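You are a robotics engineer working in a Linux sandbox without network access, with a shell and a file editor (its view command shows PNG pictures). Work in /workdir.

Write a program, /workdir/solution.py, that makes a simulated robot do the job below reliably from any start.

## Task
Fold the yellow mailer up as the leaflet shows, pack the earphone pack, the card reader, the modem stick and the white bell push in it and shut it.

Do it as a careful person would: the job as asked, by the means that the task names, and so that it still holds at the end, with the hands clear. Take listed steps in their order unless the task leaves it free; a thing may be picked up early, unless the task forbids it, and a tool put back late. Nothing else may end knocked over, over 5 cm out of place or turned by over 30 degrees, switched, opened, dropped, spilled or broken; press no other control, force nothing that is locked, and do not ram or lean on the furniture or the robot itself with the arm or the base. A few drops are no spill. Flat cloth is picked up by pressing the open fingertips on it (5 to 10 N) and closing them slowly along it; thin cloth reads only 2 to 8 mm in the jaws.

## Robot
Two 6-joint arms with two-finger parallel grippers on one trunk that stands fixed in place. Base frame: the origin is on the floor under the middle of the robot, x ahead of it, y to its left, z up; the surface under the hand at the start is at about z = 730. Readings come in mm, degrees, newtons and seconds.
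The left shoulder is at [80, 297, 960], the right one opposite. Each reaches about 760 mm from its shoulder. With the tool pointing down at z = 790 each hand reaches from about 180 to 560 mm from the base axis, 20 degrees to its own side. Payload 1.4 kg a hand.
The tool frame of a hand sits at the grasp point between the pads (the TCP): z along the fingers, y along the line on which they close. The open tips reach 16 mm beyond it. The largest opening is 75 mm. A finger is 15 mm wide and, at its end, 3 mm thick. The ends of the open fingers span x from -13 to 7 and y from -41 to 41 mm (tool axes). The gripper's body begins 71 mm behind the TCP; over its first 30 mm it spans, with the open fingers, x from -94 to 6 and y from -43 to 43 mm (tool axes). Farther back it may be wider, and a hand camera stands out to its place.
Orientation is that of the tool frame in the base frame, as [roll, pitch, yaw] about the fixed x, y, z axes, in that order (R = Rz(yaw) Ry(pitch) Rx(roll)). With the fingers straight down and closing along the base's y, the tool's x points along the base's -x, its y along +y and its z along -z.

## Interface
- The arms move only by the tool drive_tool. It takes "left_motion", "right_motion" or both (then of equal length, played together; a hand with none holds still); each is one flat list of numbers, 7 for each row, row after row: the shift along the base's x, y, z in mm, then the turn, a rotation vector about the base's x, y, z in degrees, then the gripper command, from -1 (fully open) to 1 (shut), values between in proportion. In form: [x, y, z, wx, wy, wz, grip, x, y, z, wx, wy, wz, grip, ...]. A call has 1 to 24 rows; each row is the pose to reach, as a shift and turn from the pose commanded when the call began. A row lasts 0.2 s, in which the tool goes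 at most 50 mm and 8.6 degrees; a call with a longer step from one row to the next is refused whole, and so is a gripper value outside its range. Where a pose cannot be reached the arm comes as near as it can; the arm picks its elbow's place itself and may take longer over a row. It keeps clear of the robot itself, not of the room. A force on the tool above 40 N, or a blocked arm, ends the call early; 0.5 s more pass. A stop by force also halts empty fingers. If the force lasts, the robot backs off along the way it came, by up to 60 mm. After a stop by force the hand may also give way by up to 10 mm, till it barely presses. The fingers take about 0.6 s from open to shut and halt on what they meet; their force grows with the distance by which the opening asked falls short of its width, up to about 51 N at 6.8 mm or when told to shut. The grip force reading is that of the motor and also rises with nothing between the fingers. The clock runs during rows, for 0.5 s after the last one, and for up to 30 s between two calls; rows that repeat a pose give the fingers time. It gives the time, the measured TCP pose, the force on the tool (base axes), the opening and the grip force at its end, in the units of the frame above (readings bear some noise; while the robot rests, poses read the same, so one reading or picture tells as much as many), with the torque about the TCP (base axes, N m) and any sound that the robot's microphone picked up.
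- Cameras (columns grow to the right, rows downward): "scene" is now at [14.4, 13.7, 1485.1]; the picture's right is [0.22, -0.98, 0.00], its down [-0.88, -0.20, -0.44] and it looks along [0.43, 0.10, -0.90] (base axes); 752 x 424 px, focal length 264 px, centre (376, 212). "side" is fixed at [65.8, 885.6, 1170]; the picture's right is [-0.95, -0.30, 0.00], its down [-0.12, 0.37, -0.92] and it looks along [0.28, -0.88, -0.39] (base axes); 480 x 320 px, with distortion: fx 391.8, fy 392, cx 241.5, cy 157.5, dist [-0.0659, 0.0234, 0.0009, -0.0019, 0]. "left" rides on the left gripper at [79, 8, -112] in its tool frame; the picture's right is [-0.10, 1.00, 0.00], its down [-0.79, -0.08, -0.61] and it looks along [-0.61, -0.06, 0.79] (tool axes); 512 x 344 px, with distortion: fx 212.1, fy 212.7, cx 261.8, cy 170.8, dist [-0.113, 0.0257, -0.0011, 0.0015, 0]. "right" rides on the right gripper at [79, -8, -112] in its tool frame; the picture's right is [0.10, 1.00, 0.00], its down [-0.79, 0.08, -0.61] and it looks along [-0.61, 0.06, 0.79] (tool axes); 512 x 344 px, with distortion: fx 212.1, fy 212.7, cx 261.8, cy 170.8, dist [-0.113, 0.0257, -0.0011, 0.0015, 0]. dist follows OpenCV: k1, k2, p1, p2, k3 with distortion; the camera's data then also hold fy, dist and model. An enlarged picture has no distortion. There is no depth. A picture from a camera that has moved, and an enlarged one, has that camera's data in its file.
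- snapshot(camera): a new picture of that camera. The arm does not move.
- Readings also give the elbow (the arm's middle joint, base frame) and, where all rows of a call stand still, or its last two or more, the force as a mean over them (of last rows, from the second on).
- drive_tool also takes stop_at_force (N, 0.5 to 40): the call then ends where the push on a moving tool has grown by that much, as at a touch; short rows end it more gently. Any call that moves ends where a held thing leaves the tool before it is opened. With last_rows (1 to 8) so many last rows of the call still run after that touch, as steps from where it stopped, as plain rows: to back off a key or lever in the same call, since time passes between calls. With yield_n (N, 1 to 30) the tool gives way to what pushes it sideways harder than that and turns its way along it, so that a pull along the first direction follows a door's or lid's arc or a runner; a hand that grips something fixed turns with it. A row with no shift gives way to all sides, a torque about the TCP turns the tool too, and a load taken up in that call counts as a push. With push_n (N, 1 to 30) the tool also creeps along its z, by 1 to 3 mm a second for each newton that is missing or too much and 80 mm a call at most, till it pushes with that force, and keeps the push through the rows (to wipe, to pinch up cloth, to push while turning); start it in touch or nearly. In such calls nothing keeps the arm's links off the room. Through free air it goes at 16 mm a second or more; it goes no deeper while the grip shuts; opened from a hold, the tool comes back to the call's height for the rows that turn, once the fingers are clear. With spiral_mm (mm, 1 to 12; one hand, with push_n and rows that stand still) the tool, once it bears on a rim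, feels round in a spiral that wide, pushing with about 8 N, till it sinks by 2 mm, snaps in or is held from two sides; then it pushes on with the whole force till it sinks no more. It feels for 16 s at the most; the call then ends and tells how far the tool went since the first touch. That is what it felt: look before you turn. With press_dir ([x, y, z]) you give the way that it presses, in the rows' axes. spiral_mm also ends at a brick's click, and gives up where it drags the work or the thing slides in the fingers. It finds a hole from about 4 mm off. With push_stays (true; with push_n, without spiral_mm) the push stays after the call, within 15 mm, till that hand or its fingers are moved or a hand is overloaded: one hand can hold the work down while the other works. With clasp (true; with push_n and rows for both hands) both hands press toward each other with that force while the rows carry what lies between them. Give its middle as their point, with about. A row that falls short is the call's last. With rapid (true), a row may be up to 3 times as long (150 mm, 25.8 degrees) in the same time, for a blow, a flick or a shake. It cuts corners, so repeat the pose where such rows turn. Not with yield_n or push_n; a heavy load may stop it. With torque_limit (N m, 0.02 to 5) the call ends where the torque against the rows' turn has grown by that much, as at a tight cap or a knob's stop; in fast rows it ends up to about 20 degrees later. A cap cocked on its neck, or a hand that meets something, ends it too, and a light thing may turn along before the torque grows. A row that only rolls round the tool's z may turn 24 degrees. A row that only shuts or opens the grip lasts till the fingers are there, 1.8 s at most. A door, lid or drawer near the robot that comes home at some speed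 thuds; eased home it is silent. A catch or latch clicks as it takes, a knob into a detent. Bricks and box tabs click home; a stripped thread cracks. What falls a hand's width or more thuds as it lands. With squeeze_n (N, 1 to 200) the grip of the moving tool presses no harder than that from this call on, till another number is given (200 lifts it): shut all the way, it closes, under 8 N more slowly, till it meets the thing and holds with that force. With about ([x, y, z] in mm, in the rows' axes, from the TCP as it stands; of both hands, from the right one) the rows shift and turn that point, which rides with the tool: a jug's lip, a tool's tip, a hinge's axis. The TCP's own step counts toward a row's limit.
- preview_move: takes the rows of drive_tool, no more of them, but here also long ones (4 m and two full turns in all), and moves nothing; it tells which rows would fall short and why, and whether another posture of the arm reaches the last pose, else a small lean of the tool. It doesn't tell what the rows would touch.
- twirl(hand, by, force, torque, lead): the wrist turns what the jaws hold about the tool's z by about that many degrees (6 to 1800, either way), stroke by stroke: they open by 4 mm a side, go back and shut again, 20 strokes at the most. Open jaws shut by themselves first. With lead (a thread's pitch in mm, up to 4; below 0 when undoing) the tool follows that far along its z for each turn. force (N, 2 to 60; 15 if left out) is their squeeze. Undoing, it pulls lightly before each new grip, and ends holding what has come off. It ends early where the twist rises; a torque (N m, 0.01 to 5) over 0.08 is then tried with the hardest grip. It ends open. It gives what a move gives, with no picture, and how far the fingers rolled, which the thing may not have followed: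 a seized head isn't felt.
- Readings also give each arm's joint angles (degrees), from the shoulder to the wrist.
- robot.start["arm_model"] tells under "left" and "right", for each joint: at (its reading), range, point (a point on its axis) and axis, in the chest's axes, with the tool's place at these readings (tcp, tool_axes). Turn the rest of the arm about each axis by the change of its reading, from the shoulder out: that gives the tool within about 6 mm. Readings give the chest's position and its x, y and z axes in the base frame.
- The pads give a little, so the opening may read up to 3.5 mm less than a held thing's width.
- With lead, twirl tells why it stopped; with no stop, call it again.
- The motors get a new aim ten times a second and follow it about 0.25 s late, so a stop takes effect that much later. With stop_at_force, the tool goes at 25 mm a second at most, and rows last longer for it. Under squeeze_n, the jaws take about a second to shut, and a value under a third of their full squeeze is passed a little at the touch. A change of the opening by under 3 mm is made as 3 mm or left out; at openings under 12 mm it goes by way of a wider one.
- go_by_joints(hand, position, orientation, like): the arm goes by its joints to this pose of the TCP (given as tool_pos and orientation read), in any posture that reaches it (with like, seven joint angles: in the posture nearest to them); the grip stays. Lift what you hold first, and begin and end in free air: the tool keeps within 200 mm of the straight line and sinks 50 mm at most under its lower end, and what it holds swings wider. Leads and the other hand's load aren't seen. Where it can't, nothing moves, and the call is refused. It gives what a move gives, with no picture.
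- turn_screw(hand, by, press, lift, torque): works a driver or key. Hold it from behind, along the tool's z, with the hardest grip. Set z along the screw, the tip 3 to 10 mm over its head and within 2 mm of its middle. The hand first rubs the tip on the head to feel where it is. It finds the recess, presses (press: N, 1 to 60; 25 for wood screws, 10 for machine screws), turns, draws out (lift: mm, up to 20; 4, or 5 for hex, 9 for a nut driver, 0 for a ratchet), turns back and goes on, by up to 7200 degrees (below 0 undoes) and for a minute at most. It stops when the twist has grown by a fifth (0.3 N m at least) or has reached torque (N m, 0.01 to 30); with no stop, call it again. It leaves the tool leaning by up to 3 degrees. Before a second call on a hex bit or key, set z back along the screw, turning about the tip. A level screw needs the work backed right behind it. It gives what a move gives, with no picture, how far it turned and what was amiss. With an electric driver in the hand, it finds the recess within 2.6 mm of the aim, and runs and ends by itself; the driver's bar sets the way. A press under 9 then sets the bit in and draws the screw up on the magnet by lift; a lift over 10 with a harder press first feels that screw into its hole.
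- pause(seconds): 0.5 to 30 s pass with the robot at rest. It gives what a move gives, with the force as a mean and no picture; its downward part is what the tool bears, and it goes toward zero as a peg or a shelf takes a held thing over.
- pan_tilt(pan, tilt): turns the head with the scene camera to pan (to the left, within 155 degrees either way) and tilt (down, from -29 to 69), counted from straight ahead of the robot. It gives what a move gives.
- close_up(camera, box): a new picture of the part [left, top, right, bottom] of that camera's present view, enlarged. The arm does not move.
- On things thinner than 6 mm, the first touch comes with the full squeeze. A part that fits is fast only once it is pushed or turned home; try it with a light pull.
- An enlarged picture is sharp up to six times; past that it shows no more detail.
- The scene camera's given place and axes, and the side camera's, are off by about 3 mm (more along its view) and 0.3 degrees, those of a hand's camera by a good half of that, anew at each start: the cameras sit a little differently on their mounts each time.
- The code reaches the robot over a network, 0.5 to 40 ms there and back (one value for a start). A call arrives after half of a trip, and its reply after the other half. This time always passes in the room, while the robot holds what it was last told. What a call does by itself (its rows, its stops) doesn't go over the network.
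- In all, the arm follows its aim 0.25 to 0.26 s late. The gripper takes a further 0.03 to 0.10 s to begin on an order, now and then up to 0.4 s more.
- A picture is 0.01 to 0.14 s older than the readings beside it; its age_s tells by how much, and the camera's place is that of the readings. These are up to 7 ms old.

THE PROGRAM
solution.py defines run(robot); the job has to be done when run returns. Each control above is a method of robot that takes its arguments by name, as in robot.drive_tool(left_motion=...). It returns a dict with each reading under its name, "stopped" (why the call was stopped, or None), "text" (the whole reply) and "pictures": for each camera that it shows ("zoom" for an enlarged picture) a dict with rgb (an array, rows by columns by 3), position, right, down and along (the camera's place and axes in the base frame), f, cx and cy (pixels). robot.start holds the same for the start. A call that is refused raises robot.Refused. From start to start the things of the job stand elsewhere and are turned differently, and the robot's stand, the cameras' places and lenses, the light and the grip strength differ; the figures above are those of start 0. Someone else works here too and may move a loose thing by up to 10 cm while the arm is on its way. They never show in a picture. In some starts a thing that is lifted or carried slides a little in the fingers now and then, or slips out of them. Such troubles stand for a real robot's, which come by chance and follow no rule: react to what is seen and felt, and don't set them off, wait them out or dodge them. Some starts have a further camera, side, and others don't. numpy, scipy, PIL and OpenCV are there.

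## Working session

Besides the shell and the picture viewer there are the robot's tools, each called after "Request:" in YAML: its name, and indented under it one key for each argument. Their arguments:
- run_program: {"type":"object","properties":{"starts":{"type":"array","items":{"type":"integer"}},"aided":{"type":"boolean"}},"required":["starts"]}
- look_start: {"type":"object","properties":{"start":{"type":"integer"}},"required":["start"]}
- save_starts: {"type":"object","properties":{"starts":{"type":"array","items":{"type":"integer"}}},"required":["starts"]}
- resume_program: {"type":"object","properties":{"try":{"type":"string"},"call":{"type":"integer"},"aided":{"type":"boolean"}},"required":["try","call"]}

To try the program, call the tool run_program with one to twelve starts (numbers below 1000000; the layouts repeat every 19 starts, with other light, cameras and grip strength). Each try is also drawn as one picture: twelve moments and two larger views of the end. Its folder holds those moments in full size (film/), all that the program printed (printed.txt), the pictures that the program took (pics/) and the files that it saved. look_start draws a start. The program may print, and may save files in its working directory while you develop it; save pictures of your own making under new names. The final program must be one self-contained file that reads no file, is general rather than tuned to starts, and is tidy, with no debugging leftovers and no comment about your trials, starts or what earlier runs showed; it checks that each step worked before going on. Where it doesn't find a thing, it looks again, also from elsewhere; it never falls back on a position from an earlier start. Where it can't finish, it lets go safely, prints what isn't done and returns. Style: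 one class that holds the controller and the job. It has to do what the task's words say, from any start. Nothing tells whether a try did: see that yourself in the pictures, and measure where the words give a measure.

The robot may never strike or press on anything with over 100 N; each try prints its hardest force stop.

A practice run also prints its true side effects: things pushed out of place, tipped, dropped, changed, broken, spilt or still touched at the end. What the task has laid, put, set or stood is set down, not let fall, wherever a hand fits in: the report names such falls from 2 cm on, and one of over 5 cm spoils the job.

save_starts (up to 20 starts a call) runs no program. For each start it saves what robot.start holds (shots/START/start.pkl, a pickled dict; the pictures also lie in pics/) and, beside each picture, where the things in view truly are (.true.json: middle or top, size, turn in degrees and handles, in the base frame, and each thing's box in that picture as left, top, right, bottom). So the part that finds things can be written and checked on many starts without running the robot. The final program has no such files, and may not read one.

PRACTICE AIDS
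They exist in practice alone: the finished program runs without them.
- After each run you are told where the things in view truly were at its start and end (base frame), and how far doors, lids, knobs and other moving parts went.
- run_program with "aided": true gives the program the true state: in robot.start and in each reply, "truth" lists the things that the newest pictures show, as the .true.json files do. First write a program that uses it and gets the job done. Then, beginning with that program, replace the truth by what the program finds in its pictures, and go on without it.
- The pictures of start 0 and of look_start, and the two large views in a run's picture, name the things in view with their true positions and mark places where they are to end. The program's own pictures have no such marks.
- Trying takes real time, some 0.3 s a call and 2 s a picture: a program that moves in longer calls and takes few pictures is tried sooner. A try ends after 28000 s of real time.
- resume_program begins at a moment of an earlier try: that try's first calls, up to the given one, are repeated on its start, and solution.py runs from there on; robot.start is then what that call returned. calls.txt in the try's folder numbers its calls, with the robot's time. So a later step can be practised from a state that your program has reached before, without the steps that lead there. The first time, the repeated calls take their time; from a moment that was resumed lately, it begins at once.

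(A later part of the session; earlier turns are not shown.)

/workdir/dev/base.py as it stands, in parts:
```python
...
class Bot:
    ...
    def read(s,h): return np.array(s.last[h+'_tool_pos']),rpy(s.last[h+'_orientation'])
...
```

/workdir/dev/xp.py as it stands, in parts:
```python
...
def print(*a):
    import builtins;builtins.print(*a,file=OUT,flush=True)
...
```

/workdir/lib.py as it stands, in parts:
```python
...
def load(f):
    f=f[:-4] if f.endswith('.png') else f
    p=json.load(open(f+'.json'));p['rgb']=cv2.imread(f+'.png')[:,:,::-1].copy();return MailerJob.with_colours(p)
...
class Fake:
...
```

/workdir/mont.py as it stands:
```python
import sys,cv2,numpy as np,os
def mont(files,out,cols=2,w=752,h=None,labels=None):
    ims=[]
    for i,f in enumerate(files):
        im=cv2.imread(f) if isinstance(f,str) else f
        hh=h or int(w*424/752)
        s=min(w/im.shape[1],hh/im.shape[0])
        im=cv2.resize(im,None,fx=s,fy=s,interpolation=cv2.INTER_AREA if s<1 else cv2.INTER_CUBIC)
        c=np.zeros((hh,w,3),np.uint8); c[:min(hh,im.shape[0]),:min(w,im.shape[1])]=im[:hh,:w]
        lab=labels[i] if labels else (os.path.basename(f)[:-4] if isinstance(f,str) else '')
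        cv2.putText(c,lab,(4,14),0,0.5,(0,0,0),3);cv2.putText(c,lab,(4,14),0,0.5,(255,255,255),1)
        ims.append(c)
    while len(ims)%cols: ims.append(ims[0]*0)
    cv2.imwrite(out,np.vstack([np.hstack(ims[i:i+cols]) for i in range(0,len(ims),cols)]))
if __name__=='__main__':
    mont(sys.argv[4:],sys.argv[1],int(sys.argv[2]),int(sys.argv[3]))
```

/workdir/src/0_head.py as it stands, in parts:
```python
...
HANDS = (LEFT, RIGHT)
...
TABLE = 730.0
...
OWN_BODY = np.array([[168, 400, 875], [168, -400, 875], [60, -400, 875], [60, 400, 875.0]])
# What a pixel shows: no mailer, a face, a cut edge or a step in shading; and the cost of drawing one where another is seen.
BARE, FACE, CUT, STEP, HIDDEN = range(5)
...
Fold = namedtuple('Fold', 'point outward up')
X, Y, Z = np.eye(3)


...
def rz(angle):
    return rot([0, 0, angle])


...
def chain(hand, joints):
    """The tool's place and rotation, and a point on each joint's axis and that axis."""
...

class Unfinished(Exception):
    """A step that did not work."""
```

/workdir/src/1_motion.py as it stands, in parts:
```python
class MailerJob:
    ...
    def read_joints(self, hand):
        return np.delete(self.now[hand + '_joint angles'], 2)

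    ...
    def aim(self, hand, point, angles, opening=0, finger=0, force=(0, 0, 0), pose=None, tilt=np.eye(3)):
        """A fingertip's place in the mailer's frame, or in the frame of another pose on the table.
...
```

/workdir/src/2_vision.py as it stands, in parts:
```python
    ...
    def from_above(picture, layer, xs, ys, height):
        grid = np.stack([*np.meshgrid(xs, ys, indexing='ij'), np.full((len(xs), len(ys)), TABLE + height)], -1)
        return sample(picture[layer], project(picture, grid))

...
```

```bash
cd /workdir && cat lib.py mkset.py tv.py; cat /tmp/g.py; ls runs | tail -12; ls runs/063_start4/pics | wc -l
```

```text
import glob,os,sys,json,pickle
exec(''.join(open(f).read() for f in sorted(glob.glob('/workdir/src/*.py'))))
np.set_printoptions(precision=1,suppress=True,linewidth=200)
from mont import mont
def load(f):
    f=f[:-4] if f.endswith('.png') else f
    p=json.load(open(f+'.json'));p['rgb']=cv2.imread(f+'.png')[:,:,::-1].copy();return MailerJob.with_colours(p)
def rundir(k): return sorted(glob.glob('/workdir/runs/*'))[-1] if k=='-' else glob.glob('/workdir/runs/'+k+'*')[0]
def runlog(k):
    d=rundir(k);L=pickle.load(open(d+'/log.pkl','rb'))['log']
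    fs=[f for f in sorted(glob.glob(d+'/pics/*.png')) if not os.path.basename(f).startswith('000')]
    fs.sort(key=lambda f:int(os.path.basename(f).split('_')[0]))
    for e,f in zip([e for e in L if e['kind'] in('snapshot','close_up')],fs):e['file']=f
    return L
class Fake:
    def __init__(s,k=6): s.start=pickle.load(open(f'/workdir/shots/{k}/start.pkl','rb'))
exec(open('lib.py').read())
def key(t):return t['name'][14:].replace('wall top','top').replace(' wall','').replace('lid wing','wing').replace('tuck ','')
D=[]
for d in sorted(glob.glob('runs/*')):
    k=os.path.basename(d)
    if int(k[:3])<44 or not os.path.exists(d+'/log.pkl'):continue
    P=pickle.load(open(d+'/log.pkl','rb'));L=P['log']
    fs=sorted(glob.glob(d+'/pics/*zoom.png'),key=lambda f:int(os.path.basename(f).split('_')[0]));cs=[e for e in L if e['kind']=='close_up']
    if len(fs)==len(cs)+1:fs=fs[1:]
    own=any('pic' in e for e in cs)
    if not own and len(fs)!=len(cs) or not P['marks']:print('skip',k,len(fs),len(cs));continue
    for e,f in zip(cs,fs):e['file']=f
    err=list(P['marks'].values())[0]['scene_error']
    for i,e in enumerate(L):
        if e['kind']=='close_up' and e['camera']=='scene' and e['truth'] and e['n']>10 and (not own or 'pic' in e):
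            M=[t for t in e['truth'] if t['name']=='yellow mailer']
            if not M or e['now']['left_tool_pos'][1]<350 or e['now']['right_tool_pos'][1]>-350:continue
            A={key(t):t['now'] for t in e['truth'] if 'now' in t}
            D.append(dict(run=k,n=e['n'],file=d+'/'+e['pic'] if own else e['file'],err=err,pose=np.array([*M[0]['centre'][:2],M[0]['yaw']+90]),A=A,prior=e['pose'],angles=e.get('angles') or list(P['marks'].values())[0]['angles']))
pickle.dump(D,open('set.pkl','wb'));print(len(D))
exec(open('lib.py').read())
import time
D=pickle.load(open('set.pkl','rb'));sel=eval('list(range(len(D)))['+sys.argv[1]+']') if ':' in sys.argv[1] else eval('['+sys.argv[1]+']')
ab=lambda k:''.join(w[0] for w in k.split()[:-1])+k.split()[-1][:2]
def one(i):
    d=D[i];s=MailerJob(Fake());p=load(d['file']);p=s.with_kinds(displaced(p,d['err'],p['position']))
    s.pose=d['prior'].copy();s.angles.update({k:v for k,v in d['angles'].items() if k in s.angles});t=time.time()
    for h in HANDS:
        if max(d['A'].get(h+' '+k,0) for k in('top','outer','inner'))>15 and s.angles[h+' top']<15:s.angles.update({h+' outer':51,h+' top':40,h+' inner':60})
        elif s.angles[h+' top']<15:s.angles.update({h+' outer':0,h+' top':0,h+' inner':0})
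    pose,A,c=s.fit_mailer(p)
    o='%d %s %d %s c%.2f %.0fs '%(i,d['run'][:3],d['n'],pose-d['pose'],c,time.time()-t)+' '.join('%s=%.0f/%.0f'%(ab(k),A[k],v) for k,v in d['A'].items() if abs(A[k]-v)>3 and not(k[-3:]in('top','ner') and v>78))+' | '+' '.join('%s=%.0f'%(ab(k),v) for k,v in A.items() if k not in d['A'] and abs(v)>3 and (' ' not in k or abs(v-90)>5))
    lab=drawing(p,pose,A);im=p['rgb'].copy();im[lab==3]=(255,0,255);im[lab==2]=im[lab==2]//2+np.uint8([0,100,127])
    return o,im,p['kinds']
from multiprocessing import Pool
cv2.setNumThreads(0)
R=Pool(2).map(one,sel)
for r in R:print(r[0])
ims=[r[1] for r in R][:6]
if len(ims)<4:ims+=[np.uint8([[0,0,0],[150,150,150],[255,0,0],[0,255,0],[0,0,255]])[r[2]] for r in R]
ims+=[ims[0]*0]*(len(ims)%2)
cv2.imwrite('v/a.png',np.vstack([np.hstack(ims[i:i+2]) for i in range(0,len(ims),2)])[:,:,::-1])
exec(open('lib.py').read())
s=MailerJob(Fake())
def reach(hand,aim):
    tip=np.array([-1,0,16.])
    j=inverse(hand,aim.point,aim.rotation,tip,J[hand]);at,turn,*_=chain(hand,j)
    return np.linalg.norm(at+turn@tip-aim.point)+np.linalg.norm(rotvec(turn@aim.rotation.T))<1 and min((j-JOINT_LOW).min(),(JOINT_HIGH-j).min())>1,j
J={h:inverse(h,s.parked(h).point,s.parked(h).rotation,np.array([-1,0,16.]),JOINT_HOME) for h in HANDS};print(J)
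for k in range(19):
    T=json.load(open(glob.glob(f'shots/{k}/pics/*scene*.true.json')[0]));T=T if isinstance(T,list) else T.get('things',T)
    o=str(k)
    for t in T:
        if t['name'][0] in 'ecmw' :
            x,y,_=t['centre'];best=None
            for c,a,b,d in sorted((abs(b-15)/10+abs(a)/4+abs(d)/5,a,b,d) for a in(0,-14,14) for b in(15,0,30,-15,45,-30) for d in(0,18,-18)):
                for h in HANDS:
                    for f in(0,180):
                        yaw=(SIDE[h]*t['yaw']+d+f+200)%360-200
                        if yaw>120:continue
                        if reach(h,s.aim(h,(x,y*SIDE[h],5),(yaw,a,b),pose=np.zeros(3)))[0]:best=best or (h[0],round(yaw),a,b,d)
                if best:break
            o+=' %s(%d,%d,%d)%s'%(t['name'][0],x,y,t['yaw']%180,'' if best and best[2:]==(0,15,0) and -130<best[1]<60 else best)
    print(o.replace(', ',','))
056_start6
057_start6
058_start17
058_start7
059_start17
059_start4
059_start7
060_start4
061_start4
062_start4
063_start4
064_start4
54
```

```bash
cd /workdir && python3 - <<'P'
import json,glob
for s in range(19):
    T={}
    for f in glob.glob(f'shots/{s}/pics/*.true.json'):
        d=json.load(open(f))
        for t in (d if isinstance(d,list) else d.get('things',d)):
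            T[t['name']]=t
    if s==0:
        for k,t in T.items():
            if 'mailer' not in k or k=='yellow mailer': print(t)
    print(s,' '.join(f"{k[0]}({t['centre'][0]:.0f},{t['centre'][1]:.0f},{t['yaw']:.0f})" for k,t in sorted(T.items()) if 'centre' in t and 'yaw' in t))
P
```

```text
{'name': 'yellow mailer', 'centre': [350.0, 101.0, 731.0], 'size': [196.0, 123.0, 3.0], 'yaw': -114.0, 'tilt': 0, 'foot_top_z': [730.0, 733.0], 'box': [89, -18, 249, 124]}
{'name': 'earphone pack', 'centre': [523.0, -226.0, 738.0], 'size': [60.0, 40.0, 17.0], 'yaw': -79.0, 'tilt': 0, 'foot_top_z': [730.0, 747.0], 'box': [14, 149, 57, 174]}
{'name': 'card reader', 'centre': [410.0, -378.0, 738.0], 'size': [58.0, 36.0, 16.0], 'yaw': -115.0, 'tilt': 0, 'foot_top_z': [730.0, 746.0]}
{'name': 'modem stick', 'centre': [354.0, 401.0, 738.0], 'size': [78.0, 28.0, 16.0], 'yaw': -94.0, 'tilt': 0, 'foot_top_z': [730.0, 746.0], 'box': [351, 49, 411, 78]}
{'name': 'white bell push', 'centre': [247.0, 320.0, 739.0], 'size': [70.0, 30.0, 18.0], 'yaw': 32.0, 'tilt': 0, 'foot_top_z': [730.0, 748.0], 'box': [329, -17, 363, 1]}
0 c(410,-378,-115) e(523,-226,-79) m(354,401,-94) w(247,320,32) y(350,101,-114)
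1 c(473,-358,61) e(345,-421,-170) m(595,179,110) w(476,193,-128) y(362,-62,-83)
2 c(565,-293,-111) e(358,-360,102) m(506,327,56) w(399,404,138) y(393,-27,-77)
3 c(558,-220,94) e(355,-269,170) m(464,338,138) w(566,408,-34) y(341,69,-76)
4 c(438,-457,-132) e(264,-315,-105) m(370,271,-105) w(521,169,97) y(409,-74,-95)
5 c(185,-451,27) e(518,-387,145) m(391,305,-120) w(287,239,-66) y(239,-113,-128)
6 c(543,-234,-74) e(549,-370,3) m(475,277,90) w(624,239,139) y(389,-10,-91)
7 c(200,-342,-95) e(321,-312,-74) m(410,236,118) w(465,358,92) y(236,-48,-115)
8 c(295,-327,-126) e(411,-306,-142) m(587,292,151) w(393,301,152) y(277,9,-113)
9 c(554,-252,88) e(381,-282,-31) m(501,260,-19) w(260,365,4) y(321,44,-105)
10 c(569,-214,-40) e(257,-233,135) m(561,332,136) w(293,274,153) y(386,-26,-85)
11 c(497,-76,-167) e(459,-227,88) m(529,350,179) w(459,457,-100) y(320,154,-102)
12 c(517,-279,-123) e(655,-254,-98) m(415,426,-120) w(542,350,95) y(413,63,-72)
13 c(541,-305,97) e(639,-379,-67) m(498,336,15) w(698,233,11) y(453,-25,-63)
14 c(362,-412,-163) e(453,-464,-166) m(512,214,164) w(391,333,-91) y(384,-153,-124)
15 c(579,-275,69) e(651,-327,88) m(676,110,34) w(494,168,43) y(385,-77,-83)
16 c(449,-277,-104) e(562,-298,-24) m(435,344,-156) w(458,445,154) y(379,17,-122)
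17 c(516,-239,56) e(434,-368,27) m(305,356,-66) w(408,220,103) y(308,-35,-90)
18 c(540,-300,71) e(531,-455,-124) m(444,311,130) w(278,375,-13) y(261,-26,-103)
```

```bash
cd /workdir && python3 - <<'P'
import cv2,numpy as np,glob
ims=[cv2.imread(glob.glob(f'shots/{s}/pics/*scene.png')[0]) for s in (15,13,12,5)]
cv2.imwrite('v/a.png',np.vstack([np.hstack(ims[:2]),np.hstack(ims[2:])]))
P
cat clr.py | head -50
```

```text
from lib import *
from scipy.spatial import cKDTree
def grid(xs,ys,hs): return np.array([[x,y,16-h] for x in xs for y in ys for h in hs],float)
ls=np.linspace
def parts(o):
    tip=[];root=[]
    for s in(1,-1):
        for h in range(0,63,6):
            (tip if h<=42 else root).append(grid(ls(-7-.75*h,5,2+h//12),[s*o/2,s*(o/2+3+.37*h)],[h]))
        root.append(grid(ls(-90,6,9),s*ls(o/2,o/2+28,3),[68,84]));root.append(grid([-70],s*ls(o/2,o/2+28,3),[62]));root.append(grid(ls(-90,6,9),s*ls(o/2-40,o/2,3),[76]))
    body=[grid(ls(-94,6,9),ls(-43,43,8),[87,102])]+[np.array([[-44+29*cos(a),29*sin(a),16-h] for a in range(0,360,40)]) for h in range(110,220,15)]
    return dict(tip=np.vstack(tip),root=np.vstack(root),body=np.vstack(body),cam=np.vstack([grid([64,94],[-22,0,22],[113,143]),grid(ls(-10,60,6),[0],[135])]))
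SPH=np.array([[cos(a)*cos(b),sin(a)*cos(b),sin(b)] for a in range(0,360,45) for b in(-60,-20,20,60)])
def free_ik(hand, place, rotation, joints):
    """Joint angles near the given ones that bring the tool to this pose."""
    for _ in range(40):
        at, turn, points, axes = chain(hand, joints)
        miss = np.r_[place - at, 200 * np.radians(rotvec(rotation @ turn.T))]
        if np.abs(miss).max() < 0.05:
            break
        jacobian = np.vstack([np.cross(axes, at - points).T, 200 * axes.T])
        step = np.degrees(np.linalg.solve(jacobian.T @ jacobian + 25 * np.eye(6), jacobian.T @ miss))
        joints = joints + step * min(1, 20 / np.abs(step).max())
    return joints


J=MailerJob(Fake())
def cloud(h,a):
    p=a.point-a.rotation@[-1,a.shift,16];q=free_ik(h,p,a.rotation,np.array([30,30,70,60,90,0.]));at,R,pts,ax=chain(h,q)
    C={k:v@a.rotation.T+p for k,v in parts(a.opening).items()}
    C['arm']=np.vstack([pts[4]+42*SPH]+[pts[3]+t*(pts[2]-pts[3])+38*SPH for t in ls(0,1,7)])
    return C,q,(np.minimum(q-JOINT_LOW,JOINT_HIGH-q).min() if np.linalg.norm(at-p)<1 else -99)
def dist(name,fr,P):
    R,t=fr[name];L=(P-t)@R;O=PANELS[name].outline;a=O;b=np.roll(O,-1,0);d=L[:,None,:2]-a
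    u=np.clip((d*(b-a)).sum(2)/((b-a)**2).sum(1),0,1);e=np.linalg.norm(d-u[...,None]*(b-a),axis=2).min(1)*~inside(O,L[:,:2])
    return np.hypot(e,L[:,2]).min()-1.5
def check(h,a,ang,other=None,touch=(),low=True):
    C,q,m=cloud(h,a);fr=panel_frames(J.pose,ang);o={'jl':m}
    for k,P in C.items():
        for n in PANELS:
            if not(k=='tip' and any(t in n for t in touch)) and (k!='tip' or fr[n][0][2,2]<.999):o[k+'/'+n]=dist(n,fr,P)
        if k!='tip':o[k+'/table']=P[:,2].min()-TABLE
        o[k+'/slab']=np.hypot(np.maximum(P[:,0]-165,0),np.maximum(np.abs(P[:,2]-838)-38,0)).min()-15
    if other is not None:
        D=np.vstack(list(cloud(OTHER[h],other)[0].values()));o['hands']=cKDTree(D).query(np.vstack(list(C.values())))[0].min()-20
    return o
def worst(o,n=3): return ' '.join(f'{k}={v:.0f}' for k,v in sorted(o.items(),key=lambda x:x[1])[:n])
def path(h,items,other=None,touch=()):
    o={}
    for a,ang in items:
```

View /workdir/v/a.png

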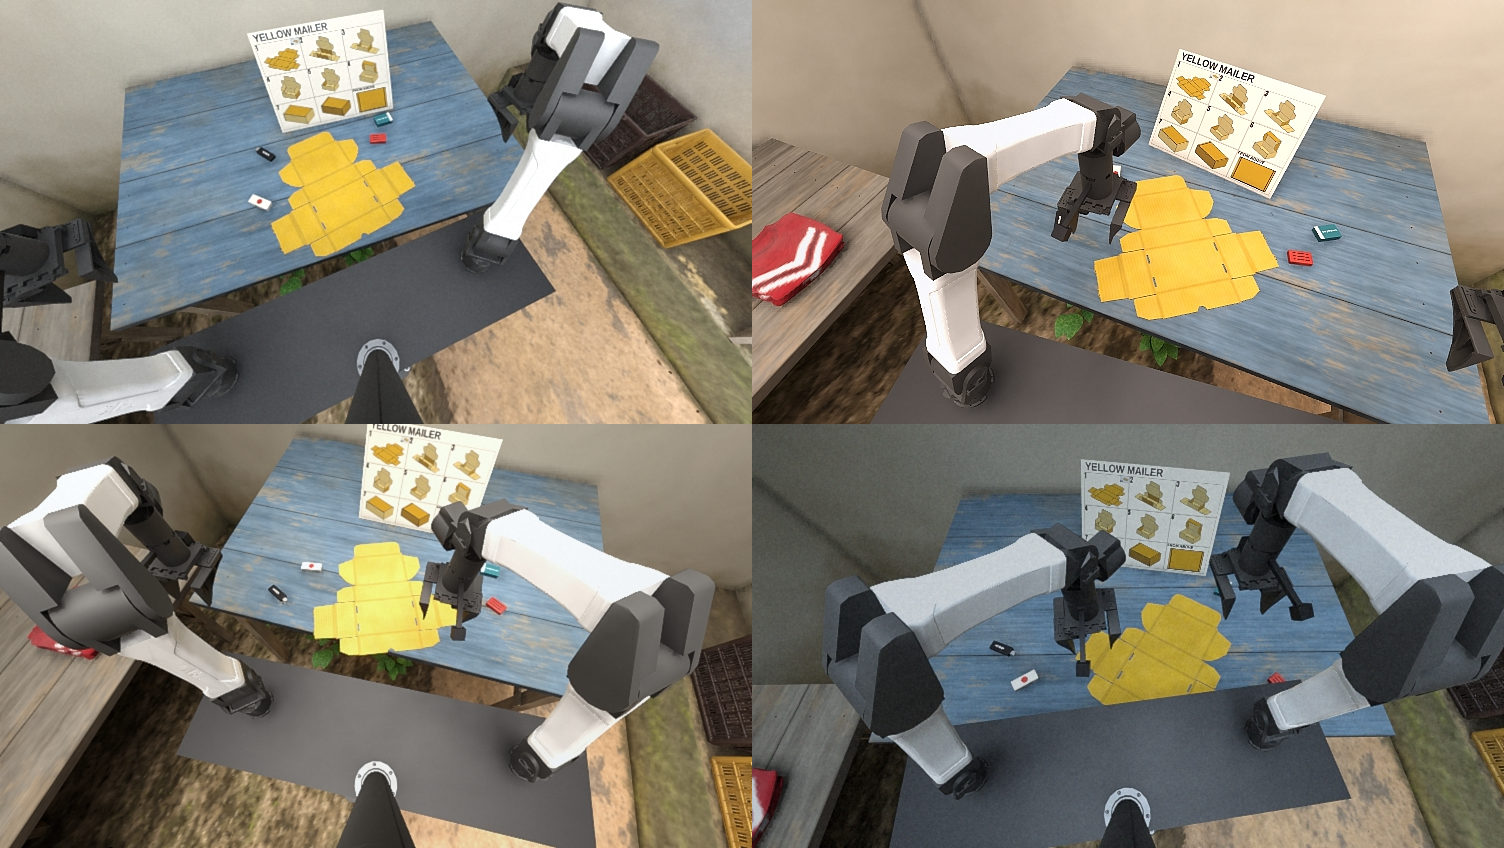

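```bash
cd /workdir && python3 - <<'P'
import re
f='src/0_head.py';t=open(f).read()
t=t.replace("""X, Y, Z = np.eye(3)
""","""# A thing's length, width and height; the middle of its near side in the box; the hand's tilt that clears lid and walls.
Thing = namedtuple('Thing', 'size place tilt')
Sighting = namedtuple('Sighting', 'score x y yaw size')
X, Y, Z = np.eye(3)

THINGS = {'modem stick': Thing((78, 28, 16), (25, 35), -27), 'card reader': Thing((58, 36, 16), (18, -45), -27),
          'white bell push': Thing((70, 30, 18), (-29, 35), 3), 'earphone pack': Thing((60, 40, 17), (-32, -39), 4)}
CELL = 2.0
PLAN = np.arange(40, 880, CELL), np.arange(-700, 700, CELL)
""")
t=t.replace('''class Unfinished''','''def corners_of(thing):
    box = np.array(list(itertools.product((-0.5, 0.5), (-0.5, 0.5), (0, 1)))) * thing.size
    return box @ rz(thing.yaw).T + [thing.x, thing.y, TABLE]


def clearance(aim, points):
    """Roughly how far the nearest of the points is from the fingers, the gripper's body and its camera."""
    x, y, z = ((points - aim.point) @ aim.rotation).T
    out = np.abs(y) - aim.opening / 2
    parts = ([z, -z - 62, x - 7, 0.6 * z - 0.8 * x - 6, -out, out - 3 + 0.37 * z],
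             [z + 62, -z - 250, x - 7, -x - 94, out - 28], [z + 113, -z - 143, x - 94, -x, np.abs(y) - 22])
    return min(np.max(part, 0).min() for part in parts)


class Unfinished''')
open(f,'w').write(t)
open('src/6_pack.py','w').write('''
    # ------------------------------------------------------------------ finding the four things

    def plan_view(self, picture):
        """The table from above: the camera's place, and which cells show bare table, mailer and each thing's colour."""
        seen = self.from_above(picture, 'smooth', *PLAN, 10) + 4
        bluish = seen[seen[..., 2] > 1.08 * seen[..., 0]]
        table = np.median(bluish[bluish[:, 1] > 60], 0)
        red, green, blue = np.moveaxis(seen / table, 2, 0)
        light = (red + green + blue) / 3
        mailer = (blue < 0.55 * green) & (red < 2.1 * green)
        colours = {'earphone pack': (red < 0.8 * green) & (blue > 0.7 * green) & (light > 0.3), 'card reader': red > 2.1 * green,
                   'modem stick': (np.maximum(red, green) < 0.55) & ~mailer, 'white bell push': (light > 1.3) & (blue > 1.1)}
        bare = (light > 0.62) & (light < 1.3) & (red > 0.8 * green) & (red < 1.45 * green) & ~mailer
        return {'position': picture['position'], 'bare': bare, 'mailer': mailer, **colours}

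    @staticmethod
    def spot(plan, name):
        """The patch of the thing's colour that has its outline, lying flat or on its side; None if there is none."""
        size, half, found = THINGS[name].size, 32, []
        patches = cv2.morphologyEx(plan[name].astype(np.uint8), cv2.MORPH_CLOSE, np.ones((5, 5)))
        seen = np.select([patches > 0, plan['bare'] | plan['mailer']], [1, -1], 0.2).astype(np.float32)
        _, _, stats, middles = cv2.connectedComponentsWithStats(cv2.morphologyEx(patches, cv2.MORPH_OPEN, np.ones((4, 4))))
        for area, (column, row) in zip(stats[1:, 4], middles[1:].astype(int)):
            around = seen[row - half - 10:row + half + 11, column - half - 10:column + half + 11]
            if not 0.2 < area * CELL ** 2 / size[0] / size[1] < 2.6 or min(around.shape) <= 2 * half + 20:
                continue
            x, y = PLAN[0][row], PLAN[1][column]
            for yaw, (lying, odds) in itertools.product(range(0, 180, 3), ((size, 1), (np.take(size, (0, 2, 1)), 0.93))):
                rays = corners_of(Sighting(0, x, y, yaw, lying)) - plan['position']
                shadow = plan['position'] + rays * (TABLE + 10 - plan['position'][2]) / rays[:, 2:]
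                shape = np.zeros((2 * half + 1,) * 2, np.float32)
                cv2.fillConvexPoly(shape, cv2.convexHull((16 * ((shadow[:, 1::-1] - [y, x]) / CELL + half)).astype(np.int32)), 1, shift=4)
                template = 2 * shape - cv2.dilate(shape, np.ones((9, 9)))
                _, score, _, (right, down) = cv2.minMaxLoc(cv2.matchTemplate(around, template, cv2.TM_CCORR))
                found.append(Sighting(odds * score / np.abs(template).sum(), x + (down - 10) * CELL, y + (right - 10) * CELL, yaw, tuple(lying)))
        return max((thing for thing in found if thing.score > 0.3), default=None)
''')
open('ti.py','w').write('''exec(open('lib.py').read())
import time
s=MailerJob(Fake())
def one(f):
    p=load(f);T=json.load(open(f[:-4]+'.true.json'));T={t['name']:t for t in (T if isinstance(T,list) else T['things'])}
    t0=time.time();plan=s.plan_view(p);o=f.split('/')[1]+f[-8:-4]
    for n in THINGS:
        g=s.spot(plan,n);t=T.get(n)
        if g and t and np.hypot(g.x-t['centre'][0],g.y-t['centre'][1])<60:o+=' %s %.2f(%d,%d,%d)%s'%(n[0],g.score,g.x-t['centre'][0],g.y-t['centre'][1],(g.yaw-t['yaw']+90)%180-90,'S' if g.size!=THINGS[n].size else '')
        elif g:o+=' %s FALSE%.2f(%d,%d)%s'%(n[0],g.score,g.x,g.y,'!' if t else '')
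        elif t:o+=' %s MISS'%n[0]
    return o+' %.1fs'%(time.time()-t0)
for k in range(19):
    for f in glob.glob(f'shots/{k}/pics/*{sys.argv[1]}.png'):print(one(f))
''')
P
OMP_NUM_THREADS=1 python3 ti.py scene 2>&1 | tail -20
```

```text
0cene m FALSE0.52(564,266)! c 0.78(-4,0,-8) w 0.70(-3,-4,-2)S e MISS 0.4s
1cene m FALSE0.52(210,452)! c MISS w 0.72(0,5,-4) e 0.71(1,3,8) 0.5s
2cene m FALSE0.65(202,92)! c MISS w 0.62(3,2,0) e 0.77(2,-4,3) 0.5s
3cene m FALSE0.40(462,198)! c MISS w 0.43(0,0,-8) e 0.80(1,-3,-2) 0.4s
4cene m 0.70(0,-3,-3) c 0.59(-4,3,3)S w MISS e 0.76(0,-3,0) 0.5s
5cene m FALSE0.57(444,-378)! c 0.43(3,15,-90) w 0.75(-3,3,0)S e MISS 0.3s
6cene m FALSE0.67(208,-104)! c 0.48(9,-10,8) w 0.61(6,-5,5) e MISS 0.4s
7cene m 0.56(2,-14,-4) c 0.57(4,6,2)S w 0.58(-5,-2,-2)S e 0.72(-1,2,2) 0.4s
8cene m FALSE0.49(402,-298)! c 0.84(3,1,0) w 0.36(5,21,46)S e MISS 0.3s
9cene m 0.47(-19,0,-2)S c 0.78(4,-2,-4) w 0.62(0,-1,2)S e 0.66(3,-2,-2) 0.3s
10cene m FALSE0.58(410,240)! c MISS w 0.70(1,4,0)S e 0.83(-1,3,0) 0.7s
11cene m FALSE0.57(194,-304)! c 0.79(-3,0,-4) w 0.62(-5,-1,-2)S e 0.76(-5,-1,2) 0.3s
12cene m FALSE0.52(248,-380)! c 0.78(1,-1,-6) w 0.51(4,8,25) e 0.52(-1,-8,-16) 0.7s
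13cene m FALSE0.45(278,338)! c 0.79(1,-3,-7) w MISS e 0.75(1,-3,4) 0.4s
14cene m 0.56(-6,-4,1)S c 0.82(-2,0,1) w 0.58(-7,-3,-2)S e MISS 0.4s
15cene m FALSE0.62(212,-142)! c 0.79(5,-7,-6) w 0.77(4,-2,-4) e 0.72(7,-7,-7) 0.6s
16cene m 0.56(9,8,3) c 0.83(-1,1,-1) w 0.64(4,9,-13) e 0.75(0,0,-3) 0.7s
17cene m 0.63(-9,2,3) c 0.45(-4,-1,-2) w 0.57(-8,-4,5)S e 0.72(-4,0,0) 0.4s
18cene m FALSE0.53(476,-210)! c 0.35(4,-2,-2) w 0.60(6,1,-2)S e 0.67(3,-1,-5) 0.4s
```

```bash
cd /workdir && cat > /tmp/c.py <<'P'
exec(open('lib.py').read())
s=MailerJob(Fake());rows=[]
for k in eval(sys.argv[1]):
    f=glob.glob(f'shots/{k}/pics/*scene.png')[0];p=load(f);T=json.load(open(f[:-4]+'.true.json'));T={t['name']:t for t in (T if isinstance(T,list) else T['things'])}
    plan=s.plan_view(p);im=np.nan_to_num(s.from_above(p,'smooth',*PLAN,10)).astype(np.uint8);row=[]
    for n in THINGS:
        if n not in T:row+=[np.zeros((64,128,3),np.uint8)];continue
        r=int((T[n]['centre'][0]-PLAN[0][0])/2);c=int((T[n]['centre'][1]-PLAN[1][0])/2);sl=np.s_[r-32:r+32,c-32:c+32]
        m=np.dstack([plan[n],plan['mailer'],plan['bare']]).astype(np.uint8)*200
        row+=[im[sl],m[sl]]
    rows.append(np.hstack(row))
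cv2.imwrite('v/a.png',cv2.resize(np.vstack(rows),None,fx=2.4,fy=2.4,interpolation=cv2.INTER_NEAREST)[:,:,::-1])
P
python3 /tmp/c.py 15,12,9,5,17,18
```

```text
(no output)
```

View /workdir/v/a.png

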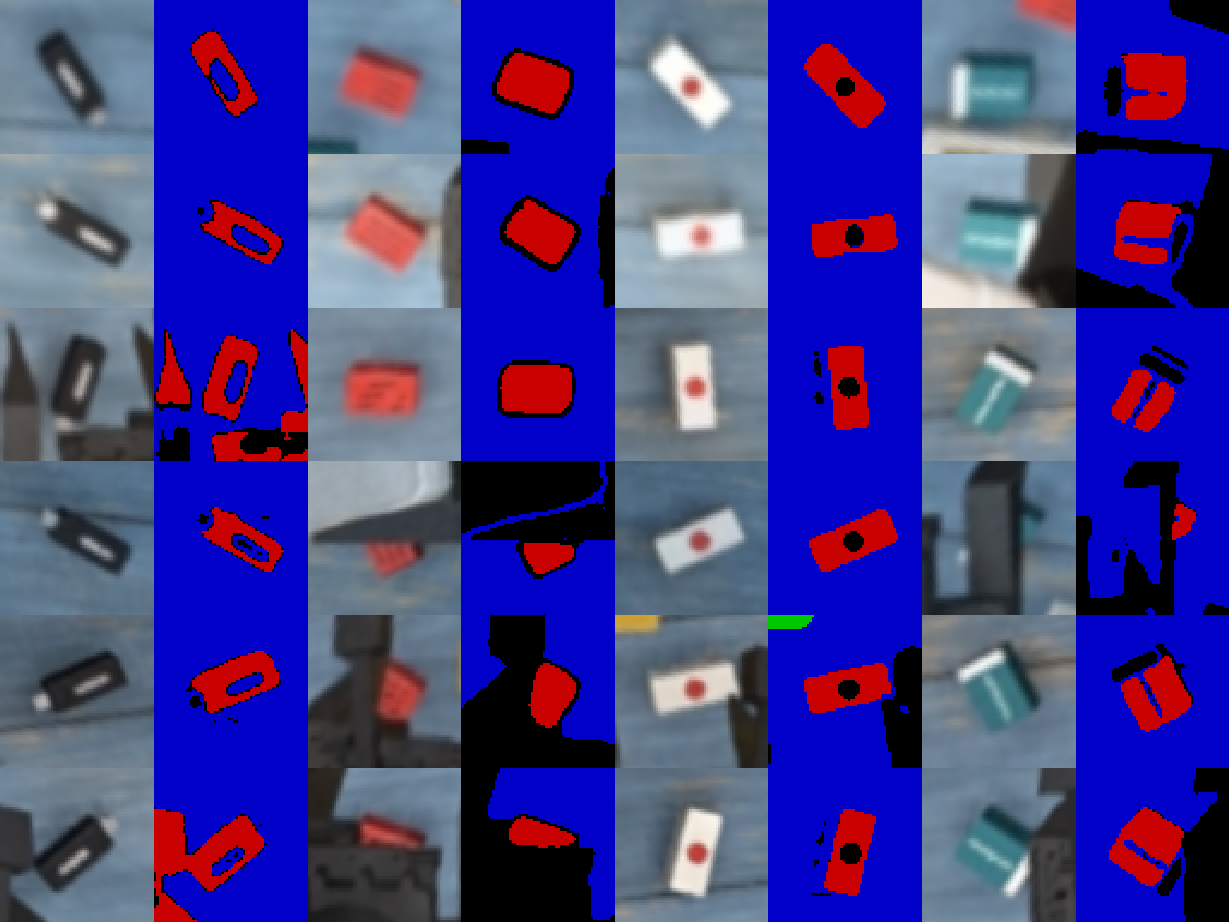

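```bash
cd /workdir && cat > src/6_pack.py <<'P'

    # ------------------------------------------------------------------ finding the four things

    def plan_view(self, picture):
        """The table from above: which cells are hidden, and which show bare table, the mailer or a thing's colour."""
        seen, camera = self.from_above(picture, 'smooth', *PLAN, PLAN_HEIGHT) + 4, picture['position']
        hidden = np.isnan(seen[..., 0]).astype(np.uint8)
        if camera[2] > 1400:
            cv2.fillConvexPoly(hidden, on_plan(camera, OWN_BODY), 1, shift=4)
            for hand in HANDS:
                at, turn, points, _ = chain(hand, self.read_joints(hand))
                parts = [np.vstack([end + LINK @ turn.T for end in points[i:i + 2]]) for i in (1, 2, 3)] + [at + GRIPPER @ turn.T]
                for part in parts:
                    cv2.fillConvexPoly(hidden, on_plan(camera, part), 1, shift=4)
        seen[hidden > 0] = np.nan
        red, green, blue = np.moveaxis(seen, 2, 0)
        red, green, blue = np.moveaxis(seen / np.median(seen[(blue > 1.08 * red) & (green > 60)], 0), 2, 0)
        mailer = (blue < 0.55 * green) & (red < 2.1 * green) & (green > 0.45)
        return {'camera': camera, 'hidden': cv2.dilate(hidden, np.ones((3, 3))) > 0, 'mailer': mailer,
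                'bare': (green > 0.68) & (green < 1.3) & (red > 0.8 * blue) & (red < 1.25 * blue),
                'pale': np.nan_to_num(np.clip((red - 1) / 0.35, 0, 1)) * (blue > 0.7 * green),
                'earphone pack': (red < 0.8 * green) & (blue > 0.7 * green) & (green > 0.25),
                'card reader': red > 2.1 * green,
                'modem stick': np.maximum(red, green) < 0.57,
                'white bell push': (green > 1.28) & (blue > 1.1)}

    @staticmethod
    def spot(plan, name):
        """The patch of a thing's colour that has its outline, lying flat or on its side; None if there is none."""
        size, half, found = THINGS[name].size, 32, []
        closed = cv2.morphologyEx(plan[name].astype(np.uint8), cv2.MORPH_CLOSE, np.ones((5, 5)))
        cv2.drawContours(closed, cv2.findContours(closed, cv2.RETR_EXTERNAL, cv2.CHAIN_APPROX_SIMPLE)[0], -1, 1, -1)
        for outline in cv2.findContours(cv2.morphologyEx(closed, cv2.MORPH_OPEN, np.ones((3, 3))), cv2.RETR_LIST, cv2.CHAIN_APPROX_NONE)[0]:
            hull = cv2.convexHull(outline)
            if not 0.35 < cv2.contourArea(hull) * CELL ** 2 / size[0] / size[1] < 2.2 or plan['hidden'][outline[..., 1], outline[..., 0]].any():
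                continue
            middle = np.clip((hull.min(0) + hull.max(0))[0] // 2, half + 8, np.array(closed.shape[::-1]) - half - 9)
            window = tuple(slice(at - half - 8, at + half + 9) for at in middle[::-1])
            patch = cv2.fillConvexPoly(np.zeros_like(closed), hull, 1)[window]
            around = cv2.dilate(patch, np.ones((27, 27))) > cv2.dilate(patch, np.ones((7, 7)))
            alone = np.mean((plan['bare'] | plan['mailer'])[window][around & ~plan['hidden'][window]])
            seen = np.where(patch, 1, 1.3 * plan['pale'][window] - 1).astype(np.float32)
            x, y = PLAN[0][middle[1]], PLAN[1][middle[0]]
            for yaw, (lying, odds) in itertools.product(range(0, 180, 3), ((size, 1), ((size[0], size[2], size[1]), 0.92))):
                corners = corners_of(Sighting(0, x, y, yaw, lying))
                lit = corners[1::2] if name == 'white bell push' else corners
                shape = np.zeros((2 * half + 1,) * 2, np.float32)
                cv2.fillConvexPoly(shape, on_plan(plan['camera'], lit) - np.int32(16 * (middle - half)), 1, shift=4)
                template = 2 * shape - cv2.dilate(shape, np.ones((9, 9)))
                _, match, _, (column, row) = cv2.minMaxLoc(cv2.matchTemplate(seen, template, cv2.TM_CCORR))
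                score = odds * np.sqrt(alone) * match / np.abs(template).sum()
                found.append(Sighting(score, x + (row - 8) * CELL, y + (column - 8) * CELL, yaw, lying))
        return max((thing for thing in found if thing.score > 0.3), default=None)
P
python3 - <<'P'
f='src/0_head.py';t=open(f).read()
t=t.replace("PLAN = np.arange(40, 880, CELL), np.arange(-700, 700, CELL)\n","""PLAN = np.arange(40, 880, CELL), np.arange(-700, 700, CELL)
PLAN_HEIGHT = 10
""")
t=t.replace("# What a pixel shows","""LINK = np.vstack([np.eye(3), -np.eye(3)]) * 55
GRIPPER = np.array([(x, side * y, z) for side in (1, -1) for x, y, z in
                    ((0, 45, 20), (-98, 70, -45), (10, 70, -45), (-98, 45, -105), (98, 25, -95), (98, 25, -130), (-44, 40, -200))])
# What a pixel shows""")
t=t.replace('''def clearance(''','''def on_plan(camera, points):
    """The outline that these points cover in the view from above, in sixteenths of a cell."""
    rays = points - camera
    spots = camera + rays * (TABLE + PLAN_HEIGHT - camera[2]) / rays[:, 2:]
    return cv2.convexHull(np.int32(16 * (spots[:, 1::-1] - [PLAN[1][0], PLAN[0][0]]) / CELL))


def clearance(''')
open(f,'w').write(t)
t=open('ti.py').read().replace("    p=load(f);","    s=MailerJob(Fake(int(f.split('/')[1])));p=load(f);");open('ti.py','w').write(t)
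P
OMP_NUM_THREADS=1 python3 ti.py scene 2>&1 | tail -20;  OMP_NUM_THREADS=1 python3 ti.py t 2>&1 | grep -v "^[0-9]*.... ...s$"
```

```text
0cene m 0.66(-2,-7,-5) c 0.75(-2,-2,4) w 0.89(-1,-4,1) e MISS 0.2s
1cene m 0.62(-7,3,10) c MISS w 0.84(-6,1,-1) e 0.60(3,1,-7) 0.2s
2cene m MISS c MISS w 0.89(1,0,0) e 0.75(4,-6,3) 0.2s
3cene m MISS c MISS w MISS e 0.71(1,-3,-2) 0.1s
4cene m 0.72(0,-3,-3) c MISS w MISS e 0.76(2,-3,-3) 0.1s
5cene m 0.66(1,9,-6) c MISS w 0.93(-3,3,0) e MISS 0.1s
6cene m 0.53(1,-9,-6)S c MISS w 0.77(2,-5,-1) e MISS 0.1s
7cene m MISS c MISS w 0.76(-3,-2,1) e 0.54(-1,2,2) 0.1s
8cene m MISS c 0.76(3,-1,6) w MISS e MISS 0.1s
9cene m MISS c 0.74(8,-4,-1) w 0.87(-2,-3,2) e 0.57(9,-6,-2) 0.2s
10cene m MISS c MISS w 0.93(-1,2,0) e 0.85(-1,3,0) 0.1s
11cene m 0.62(-9,-4,-2)S c 0.64(1,0,2) w 0.85(-5,-3,-2) e 0.64(-5,-1,2) 0.3s
12cene m 0.66(-5,0,-3) c 0.60(7,-1,3) w 0.78(-2,2,1) e MISS 0.3s
13cene m MISS c 0.77(3,-5,-7) w MISS e 0.64(5,-7,4) 0.1s
14cene m 0.67(-6,-4,1)S c MISS w 0.87(-5,-5,1) e MISS 0.1s
15cene m 0.67(-6,-6,-1)S c 0.76(9,-7,3) w 0.83(0,-4,-1) e 0.64(7,-9,2) 0.3s
16cene m MISS c MISS w 0.82(-2,3,-1) e 0.62(2,-2,3) 0.1s
17cene m 0.73(-9,2,3) c MISS w MISS e 0.68(-2,-2,0) 0.1s
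18cene m MISS c MISS w 0.89(2,-3,1) e MISS 0.1s
0left m 0.74(16,1,-8) c MISS w FALSE0.34(656,-108)! e 0.46(-47,-20,-2) 0.2s
0ight m FALSE0.86(388,492)! c 0.71(-12,34,-8) w FALSE0.49(694,-186)! e MISS 0.3s
1left m FALSE0.30(488,634)! c MISS w 0.78(0,3,-1) e MISS 0.1s
1ight m 0.64(-13,17,-8) c 0.73(1,12,2) w 0.79(-16,15,2) e 0.62(3,11,2) 0.3s
2left m MISS c 0.69(23,-1,0) w 0.88(5,4,3) e 0.72(18,6,3) 0.3s
2ight m FALSE0.53(438,276)! c MISS w FALSE0.53(694,-148)! e 0.78(14,-30,6) 0.4s
3left m FALSE0.34(400,-266)! c 0.46(46,-6,38) w 0.57(-20,18,10) e 0.69(47,-7,-2) 0.3s
3ight m 0.72(-26,38,6) c 0.38(2,32,71) w 0.58(-26,48,-5) e 0.72(1,9,1) 0.3s
4left m 0.79(-4,15,0) c 0.61(4,35,-3) w MISS e MISS 0.2s
4ight m MISS c 0.79(2,1,6) w 0.80(-31,-5,5) e 0.80(-4,-5,0) 0.3s
5left m 0.67(3,9,-3) c MISS w 0.88(-1,1,0) e 0.65(-22,3,-10) 0.3s
5ight m MISS c MISS w MISS e 0.32(6,19,23)S 0.1s
6left m 0.59(-3,-5,9) c MISS w MISS e MISS 0.2s
6ight m 0.67(11,17,-6) c 0.71(9,2,2) w 0.57(16,17,-1) e MISS 0.3s
7left m FALSE0.32(352,-318)! c MISS w 0.82(-17,-16,4) e MISS 0.2s
7ight m 0.60(-20,-18,-7) c MISS w FALSE0.62(654,-142)! e 0.54(3,0,5) 0.3s
8left m MISS c MISS w 0.85(-1,-13,1) e 0.71(13,-30,-2) 0.3s
8ight m 0.62(-1,-18,-16) c 0.74(-23,7,-9) w 0.48(7,9,-8) e 0.63(-25,6,-5) 0.3s
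9left m MISS c 0.76(8,-14,2) w MISS e MISS 0.2s
9ight m FALSE0.40(474,166)! c MISS w MISS e 0.58(-5,-28,-8) 0.2s
10left m FALSE0.47(262,-214)! c 0.61(-11,22,-2) w 0.91(-9,6,0) e 0.81(-1,11,0) 0.3s
10ight m 0.64(35,-6,-1) c 0.48(-5,0,28) w 0.81(25,8,-6) e MISS 0.3s
11left m MISS c FALSE0.49(508,-8)! w FALSE0.69(800,-30)! e MISS 0.3s
11ight m MISS c 0.57(25,-20,8) w MISS e MISS 0.1s
12left m 0.76(11,2,0) c MISS w 0.37(18,12,19) e 0.90(31,-42,5) 0.4s
12ight m FALSE0.42(254,2)! c 0.47(3,-17,3) w FALSE0.43(768,-34)! e MISS 0.4s
13left m MISS c 0.79(33,-15,8) w 0.71(-8,9,1) e 0.47(41,-19,10) 0.4s
13ight m FALSE0.37(188,-356)! c 0.31(-5,-37,-88)S w FALSE0.68(640,150)! e 0.75(11,-15,1) 0.3s
14left m 0.68(8,-2,-5) c MISS w 0.81(-1,-3,-2) e MISS 0.1s
14ight m 0.51(2,-52,-20) c 0.64(-20,-6,4) w MISS e 0.76(-27,-6,1) 0.3s
15left m MISS c MISS w 0.82(-40,-6,-1) e MISS 0.1s
15ight m 0.60(-6,-42,8) c MISS w MISS e MISS 0.1s
16left m 0.70(-25,-6,3) c 0.64(-15,3,8) w 0.83(-26,-9,-4) e 0.51(-18,4,63) 0.4s
16ight m 0.76(-3,14,3) c 0.70(-5,13,-4) w MISS e MISS 0.1s
17left m 0.73(-5,-16,3) c 0.84(48,-27,1) w 0.86(2,-6,5) e FALSE0.76(486,-406)! 0.4s
17ight m MISS c MISS w 0.82(-16,-16,2) e 0.72(-4,-2,3) 0.2s
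18left m 0.69(-8,5,-7) c 0.70(0,16,-2) w FALSE0.44(630,-288)! e 0.72(-1,27,-14) 0.4s
18ight m FALSE0.77(482,372)! c FALSE0.35(588,-258)! w FALSE0.40(716,-282)! e 0.75(53,11,-2) 0.3s
```

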